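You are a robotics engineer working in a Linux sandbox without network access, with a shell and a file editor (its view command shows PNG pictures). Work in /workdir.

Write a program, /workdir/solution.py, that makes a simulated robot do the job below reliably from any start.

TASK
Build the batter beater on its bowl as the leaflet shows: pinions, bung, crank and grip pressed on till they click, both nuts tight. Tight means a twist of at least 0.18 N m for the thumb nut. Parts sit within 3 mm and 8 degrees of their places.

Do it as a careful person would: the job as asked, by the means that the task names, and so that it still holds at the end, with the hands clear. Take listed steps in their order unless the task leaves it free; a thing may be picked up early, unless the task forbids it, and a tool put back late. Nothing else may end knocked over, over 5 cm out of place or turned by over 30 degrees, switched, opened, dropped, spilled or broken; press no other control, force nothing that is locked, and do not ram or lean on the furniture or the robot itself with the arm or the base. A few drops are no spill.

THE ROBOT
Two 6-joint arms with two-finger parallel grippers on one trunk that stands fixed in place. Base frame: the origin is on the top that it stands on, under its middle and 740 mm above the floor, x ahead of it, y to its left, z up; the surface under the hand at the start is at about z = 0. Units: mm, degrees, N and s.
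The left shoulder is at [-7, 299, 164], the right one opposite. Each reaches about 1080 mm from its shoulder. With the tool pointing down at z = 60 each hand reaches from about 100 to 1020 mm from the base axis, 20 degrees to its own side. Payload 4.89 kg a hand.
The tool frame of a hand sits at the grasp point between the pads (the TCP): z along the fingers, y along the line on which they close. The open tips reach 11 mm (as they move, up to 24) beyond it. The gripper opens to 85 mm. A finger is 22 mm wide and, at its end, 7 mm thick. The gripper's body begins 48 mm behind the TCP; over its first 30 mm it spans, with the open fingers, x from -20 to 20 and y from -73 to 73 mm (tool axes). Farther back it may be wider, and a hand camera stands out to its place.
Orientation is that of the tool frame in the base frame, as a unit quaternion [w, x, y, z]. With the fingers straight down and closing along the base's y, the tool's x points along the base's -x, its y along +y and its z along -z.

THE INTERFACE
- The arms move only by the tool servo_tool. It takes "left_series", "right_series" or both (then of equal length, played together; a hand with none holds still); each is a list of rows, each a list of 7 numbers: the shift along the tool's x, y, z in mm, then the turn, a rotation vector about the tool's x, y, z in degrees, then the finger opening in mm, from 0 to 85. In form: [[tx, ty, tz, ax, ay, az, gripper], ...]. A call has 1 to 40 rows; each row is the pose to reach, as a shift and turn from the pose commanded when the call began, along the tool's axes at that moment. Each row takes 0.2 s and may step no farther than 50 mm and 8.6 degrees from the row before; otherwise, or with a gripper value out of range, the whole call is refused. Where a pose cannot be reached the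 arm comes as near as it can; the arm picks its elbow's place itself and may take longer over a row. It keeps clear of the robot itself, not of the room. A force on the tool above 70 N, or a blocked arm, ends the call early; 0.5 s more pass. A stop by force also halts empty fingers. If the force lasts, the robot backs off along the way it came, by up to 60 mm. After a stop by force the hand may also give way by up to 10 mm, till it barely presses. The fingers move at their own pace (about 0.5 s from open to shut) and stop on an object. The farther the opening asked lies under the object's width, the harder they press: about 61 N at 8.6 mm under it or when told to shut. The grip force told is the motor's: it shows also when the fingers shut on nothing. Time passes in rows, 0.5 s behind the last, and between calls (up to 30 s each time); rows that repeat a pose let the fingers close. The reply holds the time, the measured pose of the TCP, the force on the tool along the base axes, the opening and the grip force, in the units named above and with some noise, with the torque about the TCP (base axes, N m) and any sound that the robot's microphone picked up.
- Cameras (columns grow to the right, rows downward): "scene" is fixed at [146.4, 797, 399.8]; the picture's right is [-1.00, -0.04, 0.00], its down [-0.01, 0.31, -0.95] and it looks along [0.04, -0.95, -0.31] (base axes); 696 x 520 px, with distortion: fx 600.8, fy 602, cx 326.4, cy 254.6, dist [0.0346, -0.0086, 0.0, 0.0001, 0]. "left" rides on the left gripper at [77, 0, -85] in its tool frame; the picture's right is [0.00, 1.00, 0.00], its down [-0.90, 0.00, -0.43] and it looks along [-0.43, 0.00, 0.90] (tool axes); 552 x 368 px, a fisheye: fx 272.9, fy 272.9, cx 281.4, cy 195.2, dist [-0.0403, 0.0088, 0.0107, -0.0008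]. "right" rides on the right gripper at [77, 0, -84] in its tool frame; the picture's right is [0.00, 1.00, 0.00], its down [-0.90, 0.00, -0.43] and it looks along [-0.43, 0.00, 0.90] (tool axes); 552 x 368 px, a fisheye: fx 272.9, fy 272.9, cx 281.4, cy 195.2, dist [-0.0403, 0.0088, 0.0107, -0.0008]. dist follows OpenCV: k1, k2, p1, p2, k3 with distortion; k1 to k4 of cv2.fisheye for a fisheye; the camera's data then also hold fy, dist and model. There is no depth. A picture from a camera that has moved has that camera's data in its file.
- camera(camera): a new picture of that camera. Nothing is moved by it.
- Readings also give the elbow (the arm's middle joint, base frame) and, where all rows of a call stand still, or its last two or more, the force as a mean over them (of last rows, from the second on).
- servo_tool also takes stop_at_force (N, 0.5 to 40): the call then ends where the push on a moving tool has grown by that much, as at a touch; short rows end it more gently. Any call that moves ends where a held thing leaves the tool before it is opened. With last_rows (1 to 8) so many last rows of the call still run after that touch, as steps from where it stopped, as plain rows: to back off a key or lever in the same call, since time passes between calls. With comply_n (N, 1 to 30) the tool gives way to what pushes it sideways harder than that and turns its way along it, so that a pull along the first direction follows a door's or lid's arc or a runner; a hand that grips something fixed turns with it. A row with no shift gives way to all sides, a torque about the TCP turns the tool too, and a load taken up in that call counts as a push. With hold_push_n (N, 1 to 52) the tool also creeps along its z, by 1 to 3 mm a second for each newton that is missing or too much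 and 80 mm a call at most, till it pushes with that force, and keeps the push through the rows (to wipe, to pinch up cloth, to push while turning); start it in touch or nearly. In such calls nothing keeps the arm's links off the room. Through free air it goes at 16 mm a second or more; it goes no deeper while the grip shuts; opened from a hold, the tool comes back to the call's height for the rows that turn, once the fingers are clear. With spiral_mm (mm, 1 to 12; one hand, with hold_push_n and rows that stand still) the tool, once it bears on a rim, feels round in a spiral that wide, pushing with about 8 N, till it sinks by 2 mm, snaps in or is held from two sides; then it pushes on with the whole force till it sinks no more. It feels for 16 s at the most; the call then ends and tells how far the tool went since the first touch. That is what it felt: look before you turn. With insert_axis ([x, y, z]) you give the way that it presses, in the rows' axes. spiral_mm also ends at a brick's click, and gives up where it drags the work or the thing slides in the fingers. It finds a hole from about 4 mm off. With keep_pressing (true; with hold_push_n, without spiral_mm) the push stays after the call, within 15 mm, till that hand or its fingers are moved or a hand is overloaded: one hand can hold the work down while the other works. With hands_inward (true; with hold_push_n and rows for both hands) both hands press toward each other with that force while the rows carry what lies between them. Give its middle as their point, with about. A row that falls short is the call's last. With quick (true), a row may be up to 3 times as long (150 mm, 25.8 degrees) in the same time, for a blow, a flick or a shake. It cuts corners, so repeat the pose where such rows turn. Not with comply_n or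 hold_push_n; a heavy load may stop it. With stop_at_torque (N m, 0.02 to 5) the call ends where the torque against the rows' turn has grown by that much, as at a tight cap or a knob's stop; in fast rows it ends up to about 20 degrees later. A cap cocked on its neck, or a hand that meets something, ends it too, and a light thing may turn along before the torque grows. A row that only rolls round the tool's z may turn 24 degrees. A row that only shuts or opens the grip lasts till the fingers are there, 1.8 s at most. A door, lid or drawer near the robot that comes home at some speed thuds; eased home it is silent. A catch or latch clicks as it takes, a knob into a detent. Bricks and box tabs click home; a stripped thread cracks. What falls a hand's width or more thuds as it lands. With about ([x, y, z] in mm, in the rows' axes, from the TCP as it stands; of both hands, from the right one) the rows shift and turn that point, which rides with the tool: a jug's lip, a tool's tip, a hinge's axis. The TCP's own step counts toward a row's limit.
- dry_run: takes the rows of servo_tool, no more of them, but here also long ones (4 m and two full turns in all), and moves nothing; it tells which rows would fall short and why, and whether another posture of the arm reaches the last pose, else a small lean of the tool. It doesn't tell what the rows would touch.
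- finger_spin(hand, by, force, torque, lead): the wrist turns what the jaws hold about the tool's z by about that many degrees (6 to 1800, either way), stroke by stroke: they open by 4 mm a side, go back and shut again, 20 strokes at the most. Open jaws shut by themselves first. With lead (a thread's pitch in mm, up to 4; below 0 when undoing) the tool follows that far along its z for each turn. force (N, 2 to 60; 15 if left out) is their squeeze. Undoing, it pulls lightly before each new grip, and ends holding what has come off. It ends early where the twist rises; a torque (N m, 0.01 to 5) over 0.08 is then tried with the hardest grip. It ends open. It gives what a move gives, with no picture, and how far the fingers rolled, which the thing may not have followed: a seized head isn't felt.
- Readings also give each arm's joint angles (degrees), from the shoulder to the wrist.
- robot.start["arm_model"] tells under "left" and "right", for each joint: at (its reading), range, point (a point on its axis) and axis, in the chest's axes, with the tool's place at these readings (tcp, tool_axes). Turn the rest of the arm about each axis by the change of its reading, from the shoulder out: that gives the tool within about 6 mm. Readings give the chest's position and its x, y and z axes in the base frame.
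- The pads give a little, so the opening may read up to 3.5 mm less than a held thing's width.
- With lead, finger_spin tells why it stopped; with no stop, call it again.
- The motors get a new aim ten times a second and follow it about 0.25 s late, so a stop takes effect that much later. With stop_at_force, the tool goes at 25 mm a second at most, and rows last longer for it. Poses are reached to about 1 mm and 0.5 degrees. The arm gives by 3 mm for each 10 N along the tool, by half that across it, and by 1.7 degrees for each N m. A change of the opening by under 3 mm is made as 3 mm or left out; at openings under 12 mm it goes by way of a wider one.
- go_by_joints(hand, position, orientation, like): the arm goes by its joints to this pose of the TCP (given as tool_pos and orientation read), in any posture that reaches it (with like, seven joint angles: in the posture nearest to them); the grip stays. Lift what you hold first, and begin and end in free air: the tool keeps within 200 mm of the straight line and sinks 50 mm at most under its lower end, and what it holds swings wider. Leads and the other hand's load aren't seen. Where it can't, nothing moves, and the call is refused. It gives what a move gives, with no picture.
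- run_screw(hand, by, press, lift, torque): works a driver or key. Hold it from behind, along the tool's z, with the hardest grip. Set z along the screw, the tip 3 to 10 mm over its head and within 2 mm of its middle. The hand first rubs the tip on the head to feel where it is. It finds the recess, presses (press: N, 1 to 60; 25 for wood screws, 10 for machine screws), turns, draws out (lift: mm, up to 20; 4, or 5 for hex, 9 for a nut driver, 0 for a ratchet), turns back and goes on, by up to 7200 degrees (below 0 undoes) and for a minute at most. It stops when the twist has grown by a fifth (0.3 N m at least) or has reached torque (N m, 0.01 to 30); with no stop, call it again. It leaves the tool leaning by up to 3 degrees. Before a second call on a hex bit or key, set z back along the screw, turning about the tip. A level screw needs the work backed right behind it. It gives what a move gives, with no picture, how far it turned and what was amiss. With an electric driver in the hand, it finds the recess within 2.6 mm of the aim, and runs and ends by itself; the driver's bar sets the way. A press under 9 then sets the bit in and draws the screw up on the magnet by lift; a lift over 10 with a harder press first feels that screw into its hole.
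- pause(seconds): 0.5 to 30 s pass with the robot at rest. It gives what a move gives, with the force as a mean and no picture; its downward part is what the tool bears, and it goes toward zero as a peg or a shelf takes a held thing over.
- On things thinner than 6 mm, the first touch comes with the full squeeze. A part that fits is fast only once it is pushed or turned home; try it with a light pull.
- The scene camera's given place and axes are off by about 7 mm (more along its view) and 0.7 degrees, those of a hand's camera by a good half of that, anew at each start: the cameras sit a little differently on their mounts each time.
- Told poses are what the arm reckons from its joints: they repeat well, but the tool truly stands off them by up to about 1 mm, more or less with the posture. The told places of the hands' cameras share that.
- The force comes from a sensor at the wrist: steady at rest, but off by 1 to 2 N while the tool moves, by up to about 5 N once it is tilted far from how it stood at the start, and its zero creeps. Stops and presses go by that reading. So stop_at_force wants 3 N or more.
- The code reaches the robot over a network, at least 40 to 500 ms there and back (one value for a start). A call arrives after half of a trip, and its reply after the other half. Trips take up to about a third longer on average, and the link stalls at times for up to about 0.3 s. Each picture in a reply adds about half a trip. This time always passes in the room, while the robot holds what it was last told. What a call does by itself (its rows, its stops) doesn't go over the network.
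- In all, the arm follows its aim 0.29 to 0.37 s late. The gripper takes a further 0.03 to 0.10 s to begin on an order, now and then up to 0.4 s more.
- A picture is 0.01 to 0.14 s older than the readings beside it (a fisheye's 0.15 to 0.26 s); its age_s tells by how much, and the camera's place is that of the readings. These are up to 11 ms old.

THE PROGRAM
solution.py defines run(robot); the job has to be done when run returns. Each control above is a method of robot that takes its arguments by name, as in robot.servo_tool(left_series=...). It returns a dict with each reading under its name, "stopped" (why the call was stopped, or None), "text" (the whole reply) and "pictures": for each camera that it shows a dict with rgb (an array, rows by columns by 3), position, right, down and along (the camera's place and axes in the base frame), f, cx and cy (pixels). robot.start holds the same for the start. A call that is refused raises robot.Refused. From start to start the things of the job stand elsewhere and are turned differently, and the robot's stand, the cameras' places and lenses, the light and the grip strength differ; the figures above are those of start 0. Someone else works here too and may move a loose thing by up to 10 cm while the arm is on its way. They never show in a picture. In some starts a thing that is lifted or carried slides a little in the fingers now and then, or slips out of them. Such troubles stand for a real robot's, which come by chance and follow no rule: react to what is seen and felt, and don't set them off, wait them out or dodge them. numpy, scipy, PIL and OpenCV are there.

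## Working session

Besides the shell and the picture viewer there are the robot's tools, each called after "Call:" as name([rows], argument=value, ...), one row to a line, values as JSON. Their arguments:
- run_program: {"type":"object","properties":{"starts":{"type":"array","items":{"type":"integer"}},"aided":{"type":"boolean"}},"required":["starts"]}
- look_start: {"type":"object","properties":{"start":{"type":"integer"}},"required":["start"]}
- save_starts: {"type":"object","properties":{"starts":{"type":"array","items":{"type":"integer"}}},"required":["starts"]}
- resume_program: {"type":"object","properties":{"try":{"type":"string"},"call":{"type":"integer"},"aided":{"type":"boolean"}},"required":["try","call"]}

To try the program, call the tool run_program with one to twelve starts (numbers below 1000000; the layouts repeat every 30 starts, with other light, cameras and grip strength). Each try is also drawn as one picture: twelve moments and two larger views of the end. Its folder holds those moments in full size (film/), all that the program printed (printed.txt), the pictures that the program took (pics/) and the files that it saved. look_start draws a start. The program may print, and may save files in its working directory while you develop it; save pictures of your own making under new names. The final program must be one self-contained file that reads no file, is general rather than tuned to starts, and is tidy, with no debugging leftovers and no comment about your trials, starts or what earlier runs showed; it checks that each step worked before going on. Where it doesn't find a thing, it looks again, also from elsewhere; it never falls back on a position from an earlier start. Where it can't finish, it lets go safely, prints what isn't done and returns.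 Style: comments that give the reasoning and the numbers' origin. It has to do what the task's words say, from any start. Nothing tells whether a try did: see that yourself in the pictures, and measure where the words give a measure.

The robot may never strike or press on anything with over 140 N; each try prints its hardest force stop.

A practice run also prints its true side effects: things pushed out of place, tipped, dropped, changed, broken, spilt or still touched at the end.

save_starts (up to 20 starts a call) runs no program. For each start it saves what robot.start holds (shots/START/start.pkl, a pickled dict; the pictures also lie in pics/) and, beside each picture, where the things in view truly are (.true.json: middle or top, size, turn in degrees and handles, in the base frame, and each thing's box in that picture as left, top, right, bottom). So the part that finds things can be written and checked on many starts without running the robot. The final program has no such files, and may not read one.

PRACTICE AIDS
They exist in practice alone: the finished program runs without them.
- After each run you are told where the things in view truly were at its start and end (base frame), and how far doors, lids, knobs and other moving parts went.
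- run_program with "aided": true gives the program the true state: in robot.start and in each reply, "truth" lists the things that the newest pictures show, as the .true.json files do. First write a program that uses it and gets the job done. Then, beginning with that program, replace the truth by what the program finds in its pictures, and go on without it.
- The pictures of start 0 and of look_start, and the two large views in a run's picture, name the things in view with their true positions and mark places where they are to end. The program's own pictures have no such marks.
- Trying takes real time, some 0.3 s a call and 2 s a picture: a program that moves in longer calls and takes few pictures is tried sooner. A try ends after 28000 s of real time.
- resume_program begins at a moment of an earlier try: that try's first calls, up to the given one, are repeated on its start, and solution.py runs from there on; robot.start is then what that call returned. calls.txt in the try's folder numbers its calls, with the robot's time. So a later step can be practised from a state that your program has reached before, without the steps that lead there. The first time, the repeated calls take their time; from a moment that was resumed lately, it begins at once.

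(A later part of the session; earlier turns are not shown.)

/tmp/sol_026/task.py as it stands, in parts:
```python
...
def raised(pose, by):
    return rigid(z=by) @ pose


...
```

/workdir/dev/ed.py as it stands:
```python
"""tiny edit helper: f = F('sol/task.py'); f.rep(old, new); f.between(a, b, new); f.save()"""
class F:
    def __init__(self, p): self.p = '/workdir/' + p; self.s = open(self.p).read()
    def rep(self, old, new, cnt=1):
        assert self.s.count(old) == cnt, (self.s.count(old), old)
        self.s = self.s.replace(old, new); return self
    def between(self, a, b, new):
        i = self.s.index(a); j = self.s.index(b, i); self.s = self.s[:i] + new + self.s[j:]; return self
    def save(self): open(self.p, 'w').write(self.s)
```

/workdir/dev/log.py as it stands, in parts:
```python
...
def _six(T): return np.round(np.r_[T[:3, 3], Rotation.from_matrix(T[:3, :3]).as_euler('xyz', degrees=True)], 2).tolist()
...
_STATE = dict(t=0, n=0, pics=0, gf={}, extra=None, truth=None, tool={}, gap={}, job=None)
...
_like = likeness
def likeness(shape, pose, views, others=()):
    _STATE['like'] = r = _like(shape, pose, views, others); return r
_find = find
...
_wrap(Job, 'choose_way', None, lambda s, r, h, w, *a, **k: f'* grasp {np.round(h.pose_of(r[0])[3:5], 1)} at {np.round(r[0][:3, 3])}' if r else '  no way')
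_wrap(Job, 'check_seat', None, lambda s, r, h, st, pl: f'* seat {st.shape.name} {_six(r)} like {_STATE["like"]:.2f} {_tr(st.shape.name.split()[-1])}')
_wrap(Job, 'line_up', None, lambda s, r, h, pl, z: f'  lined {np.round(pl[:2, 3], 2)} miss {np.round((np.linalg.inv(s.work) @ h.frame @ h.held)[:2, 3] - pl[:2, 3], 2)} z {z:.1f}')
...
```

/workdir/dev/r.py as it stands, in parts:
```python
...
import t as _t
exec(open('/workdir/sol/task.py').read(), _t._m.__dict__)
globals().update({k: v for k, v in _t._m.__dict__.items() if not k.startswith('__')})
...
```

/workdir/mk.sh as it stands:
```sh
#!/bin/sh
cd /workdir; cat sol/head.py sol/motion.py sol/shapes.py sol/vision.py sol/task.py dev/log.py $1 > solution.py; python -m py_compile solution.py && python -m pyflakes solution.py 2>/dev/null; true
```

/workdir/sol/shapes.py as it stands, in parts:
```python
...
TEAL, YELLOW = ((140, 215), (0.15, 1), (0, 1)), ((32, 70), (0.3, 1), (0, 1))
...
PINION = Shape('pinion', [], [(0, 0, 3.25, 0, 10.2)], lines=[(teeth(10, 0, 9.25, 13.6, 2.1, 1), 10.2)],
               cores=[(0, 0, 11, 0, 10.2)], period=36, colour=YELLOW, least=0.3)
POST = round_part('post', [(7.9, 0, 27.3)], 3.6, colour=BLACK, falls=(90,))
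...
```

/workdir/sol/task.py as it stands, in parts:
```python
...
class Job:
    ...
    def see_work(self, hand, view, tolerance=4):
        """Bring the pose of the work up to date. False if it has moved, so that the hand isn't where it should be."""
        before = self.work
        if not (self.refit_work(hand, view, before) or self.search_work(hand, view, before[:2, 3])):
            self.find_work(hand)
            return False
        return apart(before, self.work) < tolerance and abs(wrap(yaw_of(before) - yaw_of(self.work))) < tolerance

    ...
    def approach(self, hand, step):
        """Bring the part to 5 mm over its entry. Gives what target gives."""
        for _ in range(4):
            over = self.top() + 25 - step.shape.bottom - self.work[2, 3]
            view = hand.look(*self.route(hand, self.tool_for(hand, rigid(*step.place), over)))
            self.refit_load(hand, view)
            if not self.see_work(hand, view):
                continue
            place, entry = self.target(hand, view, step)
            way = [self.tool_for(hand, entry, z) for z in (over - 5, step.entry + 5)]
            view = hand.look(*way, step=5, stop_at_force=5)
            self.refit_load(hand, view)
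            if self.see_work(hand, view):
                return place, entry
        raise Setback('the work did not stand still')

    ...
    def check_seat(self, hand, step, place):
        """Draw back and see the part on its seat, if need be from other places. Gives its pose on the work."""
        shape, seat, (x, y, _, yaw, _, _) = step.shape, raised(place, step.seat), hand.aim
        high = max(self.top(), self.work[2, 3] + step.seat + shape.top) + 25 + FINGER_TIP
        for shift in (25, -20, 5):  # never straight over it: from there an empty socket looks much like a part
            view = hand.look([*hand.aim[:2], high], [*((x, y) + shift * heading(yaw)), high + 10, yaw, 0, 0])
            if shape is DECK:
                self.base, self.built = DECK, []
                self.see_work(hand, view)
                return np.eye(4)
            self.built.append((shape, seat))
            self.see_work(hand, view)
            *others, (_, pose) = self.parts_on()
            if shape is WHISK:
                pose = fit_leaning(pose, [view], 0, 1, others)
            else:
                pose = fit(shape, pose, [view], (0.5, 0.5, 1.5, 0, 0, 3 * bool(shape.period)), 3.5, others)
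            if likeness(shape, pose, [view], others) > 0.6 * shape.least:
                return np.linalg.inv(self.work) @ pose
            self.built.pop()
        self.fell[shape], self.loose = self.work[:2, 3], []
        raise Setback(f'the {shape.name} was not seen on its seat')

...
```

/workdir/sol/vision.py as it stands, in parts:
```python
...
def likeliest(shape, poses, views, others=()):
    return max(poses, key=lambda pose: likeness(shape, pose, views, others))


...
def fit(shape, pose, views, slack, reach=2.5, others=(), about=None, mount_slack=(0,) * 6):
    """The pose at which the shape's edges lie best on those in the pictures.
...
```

```bash
cd /workdir/dev && python - <<'E'
from ed import F
f = F('sol/task.py')
f.rep("""            else:
                pose = fit(shape, pose, [view], (0.5, 0.5, 1.5, 0, 0, 3 * bool(shape.period)), 3.5, others)
""", """            else:  # one that is still to be pressed home stands up to 5 mm higher
                pose = likeliest(shape, (raised(pose, z) for z in range(6 if step.click else 1)), [view], others)
                pose = fit(shape, pose, [view], (0.5, 0.5, 1.5, 0, 0, 3 * bool(shape.period)), 3.5, others)
""")
f.save()
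f = F('sol/shapes.py')
f.rep("period=36, colour=YELLOW, least=0.3)", "period=36, colour=YELLOW, least=0.28)")
f.save()
E
cd /workdir && awk 'length>120{print FILENAME": "FNR}' sol/*.py; ./mk.sh; cp -r sol bak/sol_063; cat dev/r.py | head -120; ls runs | tail -15
```

```text
"""views of a logged run"""
from t import *
import t as _t
exec(open('/workdir/sol/task.py').read(), _t._m.__dict__)
globals().update({k: v for k, v in _t._m.__dict__.items() if not k.startswith('__')})
SH = {s.name: s for s in (BOWL, WHISK, DECK, BUSH, BUNG, WASHER, GEAR, PINION, POST, BRIDGE, NUT, CRANK, GRIP)}
def rv(run, start, n):
    d = pic(run, start, n); v = view(d, d['mount']); v.d = d
    v.load = (SH[d['load']], v.tool @ d['held']) if d['load'] else None
    v.built = [(SH[k], p) for k, p in d['built']]; v.work = d['work']
    v.model = joined(DECK, v.built) if d['base'] == 'deck' else BOWL
    return v
def tip(v, half=45, size=380, items=(), label=None, gamma=0.8, dz=24):
    return overlay(v, list(items), centre=v.project(apply(v.tool, [0, 0, dz])), half=half, size=size, label=label, gamma=gamma)
def mk(v):
    j=Job.__new__(Job); j.base=DECK if v.d['base']=='deck' else BOWL; j.work=v.work; j.built=v.built
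    h=Hand.__new__(Hand); h.frame=v.tool; h.pose=tool_pose(v.tool,-135); h.load=None
    if v.load:
        h.load=next(s for s in ON_BOWL+ON_DECK if s.shape is v.load[0]); h.held=v.d['held']
    return j,h
import json as _json
def raw(run, start, n, hand, like, gap):
    """a picture of a run without log; like = a logged view of the same start and hand (for the mount)"""
    b = f'/workdir/runs/{run:03d}_start{start}/pics/{n:03d}_{hand}'
    d = _json.load(open(b + '.json')); d['rgb'] = cv2.imread(b + '.png')[..., ::-1]
    v = View(d, like.mount, np.eye(4), gap); v.tool = v.told @ np.linalg.inv(like.told) @ like.tool
    return v
060_start74
060_start75
061_start76
061_start77
061_start78
061_start79
061_start80
061_start81
061_start82
061_start83
061_start84
061_start85
062_start80
062_start82
062_start85
```

```bash
cd /workdir/dev && python - <<'E'
from ed import F
f = F('sol/task.py')
f.rep('''"""Draw back and see the part on its seat, if need be from other places. Gives its pose on the work."""''', '''"""Draw back and see the part on its seat, if need be from other places."""''')
f.rep("""                self.see_work(hand, view)
                return np.eye(4)
""", """                self.see_work(hand, view)
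                return
""")
f.rep("""> 0.6 * shape.least:
                return np.linalg.inv(self.work) @ pose
""", """> 0.6 * shape.least:
                return
""")
f.save()
f = F('dev/log.py')
f.rep("""f'* seat {st.shape.name} {_six(r)} like""", """f'* seat {st.shape.name} {_six(np.linalg.inv(s.work) @ _STATE["pose"])} like""")
f.rep("""_STATE['like'] = r = _like(shape, pose, views, others); return r""", """_STATE['like'] = r = _like(shape, pose, views, others); _STATE['pose'] = pose; return r""")
f.save()
E
cd /workdir && ./mk.sh; rm -rf bak/sol_063; cp -r sol bak/sol_063; nproc; ls -la --time-style=full-iso runs/061_start76/printed.txt runs/061_start8*/printed.txt; df -h /workdir | tail -1
```

```text
2
-rw-r--r-- 1 agent agent  28 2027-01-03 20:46:35.245252415 +0000 runs/061_start76/printed.txt
-rw-r--r-- 1 agent agent 395 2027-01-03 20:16:02.063767650 +0000 runs/061_start80/printed.txt
-rw-r--r-- 1 agent agent  28 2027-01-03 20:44:56.855689742 +0000 runs/061_start81/printed.txt
-rw-r--r-- 1 agent agent 249 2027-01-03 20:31:18.937097654 +0000 runs/061_start82/printed.txt
-rw-r--r-- 1 agent agent  80 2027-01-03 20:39:24.909134502 +0000 runs/061_start83/printed.txt
-rw-r--r-- 1 agent agent  64 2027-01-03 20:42:33.815865508 +0000 runs/061_start84/printed.txt
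-rw-r--r-- 1 agent agent 281 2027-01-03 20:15:22.331769434 +0000 runs/061_start85/printed.txt
/dev/vda        252G  5.5G   76G   7% /
```

Call:
run_program(starts=[86,87,88,89,90,91,92,93,94,95], aided=false)

```text
start 86: the program ran to its end; ended at 1007 s after 503 calls; force stops 0; side effects: none; picture: runs/063_start86/film.png
truly, at the start (base frame, mm): whisking bowl middle [185.0, -13.0, 44.0], turned -81.0 degrees; wire whisk head middle [192.0, 245.0, 64.0], turned -90.0 degrees; wire whisk head middle [192.0, 155.0, 64.0], turned -90.0 degrees; gear deck middle [52.0, 200.0, 39.0], turned -90.0 degrees; beater bush middle [5.0, -164.0, 17.0], turned -90.0 degrees; bridge post middle [121.0, -164.0, 24.0], turned -90.0 degrees; beater bush middle [5.0, -230.0, 17.0], turned -90.0 degrees; bridge post middle [121.0, -230.0, 24.0], turned -90.0 degrees; gear washer middle [121.0, -296.0, 15.0], turned -90.0 degrees; drive gear middle [188.0, -168.0, 38.0], turned -90.0 degrees; gear bridge middle [262.0, 200.0, 15.0], turned 0.0 degrees; small pinion middle [63.0, -164.0, 15.0], turned -90.0 degrees; thumb nut middle [5.0, -296.0, 17.0], turned -90.0 degrees; small pinion middle [63.0, -230.0, 15.0], turned -90.0 degrees; thumb nut middle [63.0, -296.0, 17.0], turned -90.0 degrees; beater crank middle [258.0, -204.0, 22.0], turned -90.0 degrees
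truly, at the end (base frame, mm): whisking bowl middle [191.0, -12.0, 44.0], turned -85.0 degrees; wire whisk head middle [188.0, 22.0, 59.0], turned -85.0 degrees; gear deck middle [191.0, -12.0, 109.0], turned -83.0 degrees; drive gear middle [191.0, -12.0, 130.0], turned -85.0 degrees; gear bridge middle [191.0, -12.0, 124.0], turned -84.0 degrees; small pinion middle [187.0, 22.0, 107.0], turned -84.0 degrees; thumb nut middle [237.0, -6.0, 136.0], turned -106.0 degrees; small pinion middle [194.0, -46.0, 107.0], turned -82.0 degrees; thumb nut middle [145.0, -17.0, 136.0], turned -103.0 degrees; beater crank middle [194.0, -37.0, 157.0], turned -83.0 degrees; crank grip middle [197.0, -61.0, 170.0], turned -81.0 degrees; filler bung middle [155.0, -49.0, 96.0], turned -84.0 degrees; parts board middle [130.0, -230.0, 5.0], turned -90.0 degrees; batter beater leaflet middle [407.0, -241.0, 133.0], turned -91.0 degrees; parts board middle [130.0, 190.0, 11.0], turned -90.0 degrees
[1007s #503 p119] The batter beater is built.

start 87: the program ran to its end; ended at 996 s after 509 calls; force stops 0; side effects: none; picture: runs/063_start87/film.png
truly, at the start (base frame, mm): whisking bowl middle [169.0, -1.0, 44.0], turned -88.0 degrees; wire whisk head middle [198.0, 262.0, 64.0], turned -94.0 degrees; wire whisk head middle [191.0, 173.0, 64.0], turned -94.0 degrees; gear deck middle [55.0, 228.0, 39.0], turned -94.0 degrees; beater bush middle [5.0, -164.0, 17.0], turned -90.0 degrees; bridge post middle [121.0, -164.0, 24.0], turned -90.0 degrees; beater bush middle [5.0, -230.0, 17.0], turned -90.0 degrees; bridge post middle [121.0, -230.0, 24.0], turned -90.0 degrees; gear washer middle [121.0, -296.0, 15.0], turned -90.0 degrees; drive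 gear middle [188.0, -168.0, 38.0], turned -90.0 degrees; gear bridge middle [264.0, 212.0, 15.0], turned -4.0 degrees; thumb nut middle [5.0, -296.0, 17.0], turned -90.0 degrees; small pinion middle [63.0, -230.0, 15.0], turned -90.0 degrees; thumb nut middle [63.0, -296.0, 17.0], turned -90.0 degrees; beater crank middle [258.0, -204.0, 22.0], turned -90.0 degrees; crank grip middle [185.0, -238.0, 27.0], turned -90.0 degrees
truly, at the end (base frame, mm): whisking bowl middle [173.0, -5.0, 44.0], turned -90.0 degrees; wire whisk head middle [173.0, 30.0, 59.0], turned -95.0 degrees; wire whisk head middle [174.0, -38.0, 59.0], turned -94.0 degrees; gear deck middle [173.0, -4.0, 109.0], turned -88.0 degrees; bridge post middle [127.0, -6.0, 106.0], turned -177.0 degrees; beater bush middle [172.0, 30.0, 95.0], turned -90.0 degrees; bridge post middle [219.0, -2.0, 106.0], turned -178.0 degrees; gear washer middle [173.0, -4.0, 98.0], turned -122.0 degrees; drive gear middle [174.0, -5.0, 130.0], turned -87.0 degrees; gear bridge middle [173.0, -4.0, 124.0], turned -87.0 degrees; small pinion middle [172.0, 30.0, 107.0], turned -89.0 degrees; thumb nut middle [219.0, -2.0, 136.0], turned -110.0 degrees; small pinion middle [175.0, -38.0, 107.0], turned -88.0 degrees; thumb nut middle [127.0, -6.0, 136.0], turned -108.0 degrees; beater crank middle [175.0, -29.0, 157.0], turned -86.0 degrees; crank grip middle [177.0, -54.0, 170.0], turned -87.0 degrees
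[996s #509 p118] The batter beater is built.

start 88: the program ran to its end; ended at 1019 s after 532 calls; force stops 0; side effects: none; picture: runs/063_start88/film.png
truly, at the start (base frame, mm): whisking bowl middle [161.0, -17.0, 44.0], turned -78.0 degrees; wire whisk head middle [192.0, 245.0, 64.0], turned -90.0 degrees; wire whisk head middle [192.0, 155.0, 64.0], turned -90.0 degrees; gear deck middle [52.0, 200.0, 39.0], turned -90.0 degrees; beater bush middle [5.0, -164.0, 17.0], turned -90.0 degrees; bridge post middle [121.0, -164.0, 24.0], turned -90.0 degrees; beater bush middle [5.0, -230.0, 17.0], turned -90.0 degrees; bridge post middle [121.0, -230.0, 24.0], turned -90.0 degrees; gear washer middle [121.0, -296.0, 15.0], turned -90.0 degrees; drive gear middle [188.0, -168.0, 38.0], turned -90.0 degrees; gear bridge middle [262.0, 200.0, 15.0], turned 0.0 degrees; small pinion middle [63.0, -164.0, 15.0], turned -90.0 degrees; thumb nut middle [5.0, -296.0, 17.0], turned -90.0 degrees; small pinion middle [63.0, -230.0, 15.0], turned -90.0 degrees; thumb nut middle [63.0, -296.0, 17.0], turned -90.0 degrees; beater crank middle [258.0, -204.0, 22.0], turned -90.0 degrees
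truly, at the end (base frame, mm): whisking bowl middle [161.0, -18.0, 44.0], turned -78.0 degrees; gear deck middle [161.0, -18.0, 109.0], turned -78.0 degrees; drive gear middle [162.0, -18.0, 130.0], turned -81.0 degrees; gear bridge middle [226.0, 233.0, 15.0], turned -2.0 degrees; small pinion middle [154.0, 15.0, 107.0], turned -75.0 degrees; thumb nut middle [5.0, -296.0, 17.0], turned -90.0 degrees; small pinion middle [169.0, -52.0, 107.0], turned -72.0 degrees; thumb nut middle [63.0, -296.0, 17.0], turned -90.0 degrees; beater crank middle [258.0, -204.0, 22.0], turned -90.0 degrees; crank grip middle [185.0, -238.0, 27.0], turned -90.0 degrees; filler bung middle [129.0, -59.0, 96.0], turned -78.0 degrees; parts board middle [129.0, 190.0, 11.0], turned -90.0 degrees
[500s #268 p60] Trying again: the washer did not go on.
[778s #399 p95] Trying again: the fingers met something on their way down.
[803s #410 p99] Trying again: the fingers met something on their way down.
[833s #422 p103] Trying again: the fingers met something on their way down.
[872s #439 p107] Trying again: the fingers met something on their way down.
[905s #455 p111] Trying again: the fingers met something on their way down.
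[942s #476 p115] Trying again: the fingers met something on their way down.
[979s #497 p119] Trying again: the fingers met something on their way down.
[1019s #532 p123] Stopped: the fingers met something on their way down. Not done: bridge, thumb nut, thumb nut, crank, grip

start 89: the program ran to its end; ended at 1501 s after 728 calls; force stops 0; side effects: none; picture: runs/063_start89/film.png
truly, at the start (base frame, mm): whisking bowl middle [151.0, -30.0, 44.0], turned -95.0 degrees; wire whisk head middle [193.0, 227.0, 64.0], turned -91.0 degrees; wire whisk head middle [192.0, 137.0, 64.0], turned -91.0 degrees; gear deck middle [52.0, 184.0, 39.0], turned -91.0 degrees; beater bush middle [5.0, -164.0, 17.0], turned -90.0 degrees; bridge post middle [121.0, -164.0, 24.0], turned -90.0 degrees; beater bush middle [5.0, -230.0, 17.0], turned -90.0 degrees; bridge post middle [121.0, -230.0, 24.0], turned -90.0 degrees; gear washer middle [121.0, -296.0, 15.0], turned -90.0 degrees; drive gear middle [188.0, -168.0, 38.0], turned -90.0 degrees; gear bridge middle [262.0, 182.0, 15.0], turned -1.0 degrees; small pinion middle [63.0, -164.0, 15.0], turned -90.0 degrees; thumb nut middle [5.0, -296.0, 17.0], turned -90.0 degrees; small pinion middle [63.0, -230.0, 15.0], turned -90.0 degrees; thumb nut middle [63.0, -296.0, 17.0], turned -90.0 degrees; beater crank middle [258.0, -204.0, 22.0], turned -90.0 degrees
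truly, at the end (base frame, mm): whisking bowl middle [171.0, -29.0, 44.0], turned -97.0 degrees; wire whisk head middle [174.0, 5.0, 59.0], turned -93.0 degrees; gear deck middle [171.0, -29.0, 109.0], turned -94.0 degrees; bridge post middle [125.0, -25.0, 106.0], turned 173.0 degrees; bridge post middle [217.0, -32.0, 106.0], turned 163.0 degrees; drive gear middle [171.0, -29.0, 130.0], turned -93.0 degrees; gear bridge middle [171.0, -28.0, 124.0], turned -94.0 degrees; small pinion middle [173.0, 5.0, 107.0], turned -96.0 degrees; thumb nut middle [217.0, -32.0, 136.0], turned -115.0 degrees; small pinion middle [168.0, -63.0, 107.0], turned -96.0 degrees; thumb nut middle [125.0, -25.0, 136.0], turned -114.0 degrees; beater crank middle [169.0, -54.0, 157.0], turned -94.0 degrees; crank grip middle [167.0, -78.0, 170.0], turned -94.0 degrees; filler bung middle [129.0, -59.0, 96.0], turned -94.0 degrees; parts board middle [130.0, -230.0, 5.0], turned -90.0 degrees; parts board middle [130.0, 173.0, 11.0], turned -91.0 degrees
[324s #148 p49] Trying again: the bush slipped out.
[1053s #544 p125] Trying again: the thumb nut did not go on.
[1500s #728 p148] The batter beater is built.

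start 90: the program ran to its end; ended at 542 s after 233 calls; force stops 0; side effects: none; picture: runs/063_start90/film.png
truly, at the start (base frame, mm): whisking bowl middle [153.0, -13.0, 44.0], turned -88.0 degrees; wire whisk head middle [192.0, 245.0, 64.0], turned -90.0 degrees; wire whisk head middle [192.0, 155.0, 64.0], turned -90.0 degrees; gear deck middle [52.0, 200.0, 39.0], turned -90.0 degrees; beater bush middle [5.0, -164.0, 17.0], turned -90.0 degrees; bridge post middle [121.0, -164.0, 24.0], turned -90.0 degrees; beater bush middle [5.0, -230.0, 17.0], turned -90.0 degrees; bridge post middle [121.0, -230.0, 24.0], turned -90.0 degrees; gear washer middle [121.0, -296.0, 15.0], turned -90.0 degrees; drive gear middle [188.0, -168.0, 38.0], turned -90.0 degrees; gear bridge middle [262.0, 200.0, 15.0], turned 0.0 degrees; small pinion middle [63.0, -164.0, 15.0], turned -90.0 degrees; thumb nut middle [5.0, -296.0, 17.0], turned -90.0 degrees; small pinion middle [63.0, -230.0, 15.0], turned -90.0 degrees; thumb nut middle [63.0, -296.0, 17.0], turned -90.0 degrees; beater crank middle [258.0, -204.0, 22.0], turned -90.0 degrees
truly, at the end (base frame, mm): whisking bowl middle [167.0, -12.0, 44.0], turned -88.0 degrees; wire whisk head middle [165.0, 22.0, 59.0], turned -88.0 degrees; wire whisk head middle [168.0, -46.0, 59.0], turned -87.0 degrees; gear deck middle [167.0, -11.0, 109.0], turned -87.0 degrees; beater bush middle [39.0, -45.0, 7.0], turned 55.0 degrees; bridge post middle [121.0, -164.0, 24.0], turned -90.0 degrees; beater bush middle [165.0, 22.0, 95.0], turned -87.0 degrees; bridge post middle [121.0, -230.0, 24.0], turned -90.0 degrees; gear washer middle [121.0, -296.0, 15.0], turned -90.0 degrees; drive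 gear middle [188.0, -168.0, 38.0], turned -90.0 degrees; gear bridge middle [262.0, 200.0, 15.0], turned 0.0 degrees; small pinion middle [63.0, -164.0, 15.0], turned -90.0 degrees; thumb nut middle [5.0, -296.0, 17.0], turned -90.0 degrees; small pinion middle [63.0, -230.0, 15.0], turned -90.0 degrees; thumb nut middle [63.0, -296.0, 17.0], turned -90.0 degrees; beater crank middle [258.0, -204.0, 22.0], turned -90.0 degrees
[160s #80 p28] Trying again: the deck slipped out.
[329s #167 p55] Trying again: the bush slipped out.
[542s #233 p80] Stopped: no bush was found. Not done: bush, bung, washer, drive gear, pinion, pinion, post, post, bridge, thumb nut, thumb nut, crank, grip

start 91: the program ran to its end; ended at 1172 s after 507 calls; force stops 0; side effects: none; picture: runs/063_start91/film.png
truly, at the start (base frame, mm): whisking bowl middle [174.0, -27.0, 44.0], turned -88.0 degrees; wire whisk head middle [190.0, 265.0, 64.0], turned -88.0 degrees; wire whisk head middle [193.0, 175.0, 64.0], turned -88.0 degrees; gear deck middle [52.0, 216.0, 39.0], turned -88.0 degrees; beater bush middle [5.0, -164.0, 17.0], turned -90.0 degrees; bridge post middle [121.0, -164.0, 24.0], turned -90.0 degrees; beater bush middle [5.0, -230.0, 17.0], turned -90.0 degrees; bridge post middle [121.0, -230.0, 24.0], turned -90.0 degrees; gear washer middle [121.0, -296.0, 15.0], turned -90.0 degrees; drive gear middle [188.0, -168.0, 38.0], turned -90.0 degrees; gear bridge middle [262.0, 222.0, 15.0], turned 2.0 degrees; small pinion middle [63.0, -164.0, 15.0], turned -90.0 degrees; thumb nut middle [5.0, -296.0, 17.0], turned -90.0 degrees; small pinion middle [63.0, -230.0, 15.0], turned -90.0 degrees; thumb nut middle [63.0, -296.0, 17.0], turned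 -90.0 degrees; beater crank middle [258.0, -204.0, 22.0], turned -90.0 degrees
truly, at the end (base frame, mm): whisking bowl middle [177.0, -25.0, 44.0], turned -89.0 degrees; wire whisk head middle [176.0, 9.0, 59.0], turned -87.0 degrees; gear deck middle [177.0, -25.0, 109.0], turned -87.0 degrees; beater bush middle [175.0, 9.0, 95.0], turned 2.0 degrees; bridge post middle [131.0, -27.0, 106.0], turned -176.0 degrees; bridge post middle [223.0, -22.0, 106.0], turned -177.0 degrees; drive gear middle [177.0, -25.0, 130.0], turned -86.0 degrees; gear bridge middle [176.0, -25.0, 124.0], turned -87.0 degrees; small pinion middle [175.0, 9.0, 107.0], turned -90.0 degrees; thumb nut middle [223.0, -22.0, 136.0], turned -108.0 degrees; small pinion middle [178.0, -59.0, 107.0], turned -90.0 degrees; thumb nut middle [131.0, -27.0, 136.0], turned -108.0 degrees; beater crank middle [178.0, -49.0, 157.0], turned -86.0 degrees; crank grip middle [180.0, -74.0, 171.0], turned -87.0 degrees; filler bung middle [139.0, -60.0, 96.0], turned -87.0 degrees; parts board middle [130.0, -230.0, 5.0], turned -90.0 degrees
[1172s #507 p118] The batter beater is built.

start 92: the program ran to its end; ended at 1010 s after 528 calls; force stops 0; side effects: none; picture: runs/063_start92/film.png
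truly, at the start (base frame, mm): whisking bowl middle [153.0, -21.0, 44.0], turned -86.0 degrees; wire whisk head middle [195.0, 256.0, 64.0], turned -92.0 degrees; wire whisk head middle [192.0, 166.0, 64.0], turned -92.0 degrees; gear deck middle [53.0, 215.0, 39.0], turned -92.0 degrees; beater bush middle [4.0, -162.0, 17.0], turned -91.0 degrees; bridge post middle [120.0, -164.0, 24.0], turned -91.0 degrees; beater bush middle [3.0, -228.0, 17.0], turned -91.0 degrees; bridge post middle [119.0, -230.0, 24.0], turned -91.0 degrees; gear washer middle [118.0, -296.0, 15.0], turned -91.0 degrees; drive gear middle [187.0, -169.0, 38.0], turned -91.0 degrees; gear bridge middle [263.0, 210.0, 15.0], turned -2.0 degrees; small pinion middle [62.0, -163.0, 15.0], turned -91.0 degrees; thumb nut middle [2.0, -294.0, 17.0], turned -91.0 degrees; small pinion middle [61.0, -229.0, 15.0], turned -91.0 degrees; thumb nut middle [60.0, -295.0, 17.0], turned -91.0 degrees; beater crank middle [257.0, -207.0, 22.0], turned -91.0 degrees
truly, at the end (base frame, mm): whisking bowl middle [169.0, -24.0, 44.0], turned -88.0 degrees; wire whisk head middle [168.0, 11.0, 59.0], turned -90.0 degrees; gear deck middle [169.0, -23.0, 109.0], turned -87.0 degrees; drive gear middle [169.0, -24.0, 130.0], turned -88.0 degrees; gear bridge middle [169.0, -23.0, 124.0], turned -87.0 degrees; small pinion middle [168.0, 11.0, 107.0], turned -88.0 degrees; thumb nut middle [215.0, -20.0, 136.0], turned -108.0 degrees; small pinion middle [171.0, -57.0, 107.0], turned -84.0 degrees; thumb nut middle [123.0, -25.0, 136.0], turned -107.0 degrees; beater crank middle [170.0, -49.0, 157.0], turned -87.0 degrees; crank grip middle [171.0, -74.0, 170.0], turned -88.0 degrees; filler bung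 middle [131.0, -58.0, 96.0], turned -88.0 degrees; parts board middle [128.0, -230.0, 5.0], turned -91.0 degrees; batter beater leaflet middle [443.0, -290.0, 133.0], turned -96.0 degrees; parts board middle [131.0, 203.0, 11.0], turned -92.0 degrees
[1010s #528 p119] The batter beater is built.

start 93: the program ran to its end; ended at 1888 s after 1053 calls; force stops 1, the hardest at 70 N; side effects: none; picture: runs/063_start93/film.png
truly, at the start (base frame, mm): whisking bowl middle [162.0, -17.0, 44.0], turned -108.0 degrees; wire whisk head middle [196.0, 257.0, 64.0], turned -93.0 degrees; wire whisk head middle [192.0, 167.0, 64.0], turned -93.0 degrees; gear deck middle [54.0, 218.0, 39.0], turned -93.0 degrees; beater bush middle [5.0, -164.0, 17.0], turned -90.0 degrees; bridge post middle [121.0, -164.0, 24.0], turned -90.0 degrees; beater bush middle [5.0, -230.0, 17.0], turned -90.0 degrees; bridge post middle [121.0, -230.0, 24.0], turned -90.0 degrees; gear washer middle [121.0, -296.0, 15.0], turned -90.0 degrees; drive gear middle [188.0, -168.0, 38.0], turned -90.0 degrees; gear bridge middle [264.0, 208.0, 15.0], turned -3.0 degrees; small pinion middle [63.0, -164.0, 15.0], turned -90.0 degrees; thumb nut middle [5.0, -296.0, 17.0], turned -90.0 degrees; small pinion middle [63.0, -230.0, 15.0], turned -90.0 degrees; thumb nut middle [63.0, -296.0, 17.0], turned -90.0 degrees; beater crank middle [258.0, -204.0, 22.0], turned -90.0 degrees
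truly, at the end (base frame, mm): whisking bowl middle [109.0, -54.0, 44.0], turned 150.0 degrees; gear deck middle [109.0, -55.0, 109.0], turned 159.0 degrees; drive gear middle [109.0, -54.0, 130.0], turned 160.0 degrees; gear bridge middle [110.0, -54.0, 124.0], turned 159.0 degrees; small pinion middle [141.0, -66.0, 107.0], turned 159.0 degrees; thumb nut middle [93.0, -97.0, 136.0], turned 123.0 degrees; small pinion middle [77.0, -42.0, 108.0], turned 162.0 degrees; thumb nut middle [126.0, -12.0, 136.0], turned -22.0 degrees; beater crank middle [86.0, -46.0, 157.0], turned 160.0 degrees; crank grip middle [63.0, -38.0, 171.0], turned 158.0 degrees; filler bung middle [93.0, -5.0, 96.0], turned 140.0 degrees; parts board middle [130.0, -230.0, 5.0], turned -90.0 degrees; batter beater leaflet middle [454.0, -250.0, 133.0], turned -104.0 degrees; parts board middle [131.0, 205.0, 11.0], turned -93.0 degrees
[447s #249 p73] Trying again: the pinion was not between the fingers.
[757s #443 p106] Trying again: the thumb nut did not go on.
[1014s #599 p114] Trying again: the thumb nut slipped out.
[1401s #791 p126] Trying again: the fingers met something on their way to the thumb nut.
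[1744s #989 p128] Trying again: the crank slipped out.
[1888s #1053 p147] The batter beater is built.

start 94: the program ran to its end; ended at 1071 s after 575 calls; force stops 0; side effects: none; picture: runs/063_start94/film.png
truly, at the start (base frame, mm): whisking bowl middle [133.0, 44.0, 44.0], turned -93.0 degrees; wire whisk head middle [192.0, 295.0, 64.0], turned -90.0 degrees; wire whisk head middle [192.0, 205.0, 64.0], turned -90.0 degrees; gear deck middle [52.0, 250.0, 39.0], turned -90.0 degrees; beater bush middle [5.0, -114.0, 17.0], turned -90.0 degrees; bridge post middle [121.0, -114.0, 24.0], turned -90.0 degrees; beater bush middle [5.0, -180.0, 17.0], turned -90.0 degrees; bridge post middle [121.0, -180.0, 24.0], turned -90.0 degrees; gear washer middle [121.0, -246.0, 15.0], turned -90.0 degrees; drive gear middle [188.0, -118.0, 38.0], turned -90.0 degrees; gear bridge middle [262.0, 250.0, 15.0], turned 0.0 degrees; small pinion middle [63.0, -114.0, 15.0], turned -90.0 degrees; thumb nut middle [5.0, -246.0, 17.0], turned -90.0 degrees; small pinion middle [63.0, -180.0, 15.0], turned -90.0 degrees; thumb nut middle [63.0, -246.0, 17.0], turned -90.0 degrees; beater crank middle [258.0, -154.0, 22.0], turned -90.0 degrees
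truly, at the end (base frame, mm): whisking bowl middle [171.0, 43.0, 44.0], turned -99.0 degrees; wire whisk head middle [176.0, 77.0, 59.0], turned -99.0 degrees; gear deck middle [170.0, 44.0, 109.0], turned -98.0 degrees; drive gear middle [170.0, 44.0, 130.0], turned -99.0 degrees; gear bridge middle [171.0, 44.0, 124.0], turned -98.0 degrees; small pinion middle [175.0, 77.0, 107.0], turned -101.0 degrees; thumb nut middle [216.0, 37.0, 136.0], turned -121.0 degrees; small pinion middle [165.0, 10.0, 107.0], turned -99.0 degrees; thumb nut middle [125.0, 51.0, 136.0], turned -121.0 degrees; beater crank middle [166.0, 19.0, 157.0], turned -99.0 degrees; crank grip middle [162.0, -5.0, 171.0], turned -98.0 degrees; filler bung middle [126.0, 17.0, 96.0], turned -97.0 degrees; parts board middle [130.0, -180.0, 5.0], turned -90.0 degrees; parts board middle [130.0, 239.0, 11.0], turned -90.0 degrees; batter beater leaflet middle [446.0, -244.0, 133.0], turned -88.0 degrees
[409s #267 p59] Trying again: the washer was not between the fingers.
[1071s #575 p124] The batter beater is built.

start 95: the program ran to its end; ended at 1233 s after 555 calls; force stops 0; side effects: none; picture: runs/063_start95/film.png
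truly, at the start (base frame, mm): whisking bowl middle [179.0, 1.0, 44.0], turned -97.0 degrees; wire whisk head middle [194.0, 262.0, 64.0], turned -89.0 degrees; wire whisk head middle [195.0, 172.0, 64.0], turned -89.0 degrees; gear deck middle [54.0, 215.0, 39.0], turned -89.0 degrees; beater bush middle [5.0, -164.0, 17.0], turned -90.0 degrees; bridge post middle [121.0, -164.0, 24.0], turned -90.0 degrees; beater bush middle [5.0, -230.0, 17.0], turned -90.0 degrees; bridge post middle [121.0, -230.0, 24.0], turned -90.0 degrees; gear washer middle [121.0, -296.0, 15.0], turned -90.0 degrees; drive gear middle [188.0, -168.0, 38.0], turned -90.0 degrees; gear bridge middle [264.0, 218.0, 15.0], turned 1.0 degrees; small pinion middle [63.0, -164.0, 15.0], turned -90.0 degrees; thumb nut middle [5.0, -296.0, 17.0], turned -90.0 degrees; small pinion middle [63.0, -230.0, 15.0], turned -90.0 degrees; thumb nut middle [63.0, -296.0, 17.0], turned -90.0 degrees; beater crank middle [258.0, -204.0, 22.0], turned -90.0 degrees
truly, at the end (base frame, mm): whisking bowl middle [183.0, -2.0, 44.0], turned -99.0 degrees; wire whisk head middle [188.0, 32.0, 59.0], turned -97.0 degrees; gear deck middle [184.0, -2.0, 109.0], turned -96.0 degrees; beater bush middle [187.0, 32.0, 95.0], turned -8.0 degrees; bridge post middle [138.0, 4.0, 106.0], turned 173.0 degrees; bridge post middle [229.0, -7.0, 106.0], turned 174.0 degrees; drive gear middle [184.0, -3.0, 130.0], turned -97.0 degrees; gear bridge middle [183.0, -2.0, 124.0], turned -97.0 degrees; small pinion middle [179.0, -35.0, 107.0], turned -97.0 degrees; thumb nut middle [229.0, -7.0, 136.0], turned -132.0 degrees; small pinion middle [188.0, 32.0, 107.0], turned -99.0 degrees; thumb nut middle [138.0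, 3.0, 136.0], turned -118.0 degrees; beater crank middle [181.0, -28.0, 157.0], turned -95.0 degrees; crank grip middle [179.0, -52.0, 170.0], turned -97.0 degrees; filler bung middle [140.0, -30.0, 96.0], turned -96.0 degrees; parts board middle [130.0, -230.0, 5.0], turned -90.0 degrees
[321s #143 p48] Trying again: the bush was not between the fingers.
[1233s #555 p123] The batter beater is built.
```

```bash
cd /workdir; cat dev/sum.py; ls runs/063_start88 | head -5; grep -n "====\|PRINT" runs/063_start88/log.txt
```

```text
"""short digest of runs: python sum.py 26"""
import sys, glob, re, numpy as np
for d in sorted(glob.glob(f'/workdir/runs/{int(sys.argv[1]):03d}_start*')):
    if len(sys.argv) > 2 and d.split('start')[1] not in sys.argv[2:]: continue
    out = []; cur = None; grip = 0
    for ln in open(d + '/log.txt'):
        if ln.startswith('===='):
            cur = dict(name=ln[5:].split(' (')[0].split()[-1], pecks=0, z=[], ev=[], strokes=0, mz=0); out.append(cur)
        elif cur is None: continue
        elif ln.startswith('  lined'): cur['pecks'] += 1
        elif ln.startswith('* held'): cur['z'].append(eval(ln[7:ln.index(']') + 1]))
        elif ln.startswith('PRINT') and 'built' not in ln: cur['ev'].append('!' + ln[6:].strip().replace('Trying again: ', '')[:60])
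        elif ln.startswith('Traceback'): cur['ev'].append('!CRASH')
        elif ln.startswith('* work False'): cur['ev'].append('lost')
        elif ln.startswith('* grasp') and abs(float(ln[9:].split(']')[0].strip('[] \n').split()[1])) > 1: cur['ev'].append('p')
        elif ln.startswith('  l ') or ln.startswith('  r '):
            m = re.search(r"gap \S+ (\S+)", ln); grip = max(grip, float(m[1]) if m[1] != 'None' else 0)
            if 'snap' in ln:
                m = re.search(r"hold_push_n': (\d+)", ln); cur['ev'].append('snap' + (m[1] if m else '0'))
            elif 'heard' in ln: cur['ev'].append(re.search(r"'heard': '([^']*)", ln)[1])
            if 'stop_at_torque' in ln: cur['strokes'] += 1
            if cur['name'] == 'nut': cur['mz'] = max(cur['mz'], float(re.search(r'Mz (\S+)', ln)[1]))
            if 'out of' in ln or 'short' in ln: cur['ev'].append('SHORT')
    def f(c):
        s = f"{c['name']}:{c['pecks']}"
        if c['z']:
            z = np.array(c['z'])[:, :3]; dz = z[-1] - z[0]
            if np.abs(dz).max() > 1.8 or abs(z[-1][0]) > 2.5: s += f' slid{dz[[0, 2]].round().tolist()}x{z[-1][0]:.0f}'
        if c['strokes']: s += f" {c['strokes']}x{c['mz']}"
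        return ' '.join([s] + c['ev'])
    print(d.split('/')[-1], f'grip {grip:.0f}', '|', ' | '.join(map(f, out)))
calls.txt
film
film.png
log.txt
p000.pkl
28:==== whisk (0, 34) t=50 #22
67:==== whisk (0, -34) t=112 #46
99:==== deck (0, 0) t=146 #64
160:==== bush (0, 34) t=230 #104
208:==== bush (0, -34) t=298 #136
241:==== bung (-40.3, -32.4) t=331 #154
284:==== washer (0, 0) t=380 #181
408:PRINT Trying again: the washer did not go on.
409:==== washer (0, 0) t=500 #268
455:==== drive gear (0, 0) t=554 #295
485:==== pinion (0, 34) t=586 #312
523:==== pinion (0, -34) t=630 #334
559:==== post (46, 0) t=672 #354
589:==== post (-46, 0) t=709 #371
619:==== bridge (0, 0) t=746 #388
634:PRINT Trying again: the fingers met something on their way down.
635:==== bridge (0, 0) t=778 #399
650:PRINT Trying again: the fingers met something on their way down.
651:==== bridge (0, 0) t=803 #410
666:PRINT Trying again: the fingers met something on their way down.
667:==== bridge (0, 0) t=833 #422
686:PRINT Trying again: the fingers met something on their way down.
687:==== bridge (0, 0) t=872 #439
706:PRINT Trying again: the fingers met something on their way down.
707:==== bridge (0, 0) t=905 #455
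731:PRINT Trying again: the fingers met something on their way down.
732:==== bridge (0, 0) t=942 #476
756:PRINT Trying again: the fingers met something on their way down.
757:==== bridge (0, 0) t=979 #497
802:PRINT Stopped: the fingers met something on their way down. Not done: bridge, thumb nut, thumb nut, crank, grip
```

```bash
cd /workdir && awk '/==== bridge/{c++} c>=1 && c<=2' runs/063_start88/log.txt | cut -c1-260
```

```text
==== bridge (0, 0) t=746 #388
  l 751s #389 [185.0, 179.4, 215.4, -90.2, -0.2, -0.0] err [0.0, -0.6, 0.4, -0.2, -0.2, -0.0] F [0.6, -0.5, 0.3] Mz -0.03 gap 60.0 0.1 {'opening': 60}  
  pic p091 #390
  l 754s #391 [85.6, 180.2, 214.9, -90.2, -0.2, -0.0] err [0.6, 0.2, -0.1, -0.2, -0.2, -0.0] F [0.5, 0.0, 0.4] Mz -0.02 gap 60.0 0.1 {'opening': 60}  
  pic p092 #392
  l 756s #393 [130.1, 124.6, 214.9, -90.2, -0.2, -0.0] err [0.1, -0.4, -0.1, -0.2, -0.2, -0.0] F [0.0, -0.1, 0.3] Mz -0.02 gap 60.0 0.0 {'opening': 60}  
  pic p093 #394
* survey bridge [262.0, 200.3, 10.0] 90 t0
-- take
  dry every row is in reach
* grasp [-89.9  -0. ] at [262. 200.  36.]
  l 772s #396 [262.0, 200.4, 105.7, -89.7, 0.1, 0.1] err [0.0, 0.1, 0.2, 0.2, 0.1, 0.1] F [0.0, -0.1, 0.5] Mz -0.02 gap 42.0 0.1 {'opening': 42}  
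  pic p094 #397
  l 776s #398 [262.8, 199.3, 40.9, -89.7, 0.1, -0.1] err [0.9, -0.1, 5.4, 0.3, 0.1, -0.1] F [0.3, -0.5, 1.4] Mz -0.02 gap 42.0 0.3 {'stop_at_force': 5} {'stopped in row 1': 'force'} STOP
  l 778s #399 [262.4, 199.6, 85.6, -89.7, 0.2, 0.1] err [0.2, 0.2, -0.3] F [0.0, -0.2, -0.5] Mz -0.05 gap 42.0 0.1   
PRINT Trying again: the fingers met something on their way down.
==== bridge (0, 0) t=778 #399
  l 780s #400 [185.6, 180.3, 215.3, -89.7, 0.1, 0.1] err [0.6, 0.3, 0.3, 0.3, 0.1, 0.1] F [0.3, -0.3, 0.3] Mz -0.03 gap 60.0 0.2 {'opening': 60}  
  pic p095 #401
  l 783s #402 [85.2, 180.5, 214.8, -89.7, 0.1, 0.1] err [0.2, 0.5, -0.2, 0.3, 0.1, 0.1] F [0.6, -0.4, 0.1] Mz -0.03 gap 60.0 0.0 {'opening': 60}  
  pic p096 #403
  l 785s #404 [130.4, 124.7, 215.0, -90.2, -0.2, -0.0] err [0.4, -0.3, 0.0, -0.2, -0.2, -0.0] F [-0.1, 0.1, 0.3] Mz -0.05 gap 60.0 0.0 {'opening': 60}  
  pic p097 #405
* survey bridge [227.0, 232.8, 10.0] 87 t0
-- take
  dry every row is in reach
* grasp [-92.5  -0. ] at [227. 233.  36.]
  l 797s #407 [227.1, 232.4, 105.4, -92.4, 0.1, 0.1] err [0.1, -0.4, -0.1, 0.1, 0.1, 0.1] F [0.1, -0.2, 1.0] Mz -0.02 gap 42.0 0.1 {'opening': 42}  
  pic p098 #408
  l 802s #409 [228.3, 231.4, 43.3, -92.4, 0.2, 0.0] err [0.9, -0.6, 7.8, 0.0, 0.2, 0.0] F [-0.2, -0.3, 0.1] Mz -0.03 gap 42.0 0.0 {'stop_at_force': 5} {'stopped in row 1': 'force'} STOP
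  l 803s #410 [228.1, 231.5, 89.0, -92.4, 0.2, 0.0] err [0.4, -0.3, 0.7] F [0.1, -0.5, -0.2] Mz -0.04 gap 42.0 0.0   
PRINT Trying again: the fingers met something on their way down.
```

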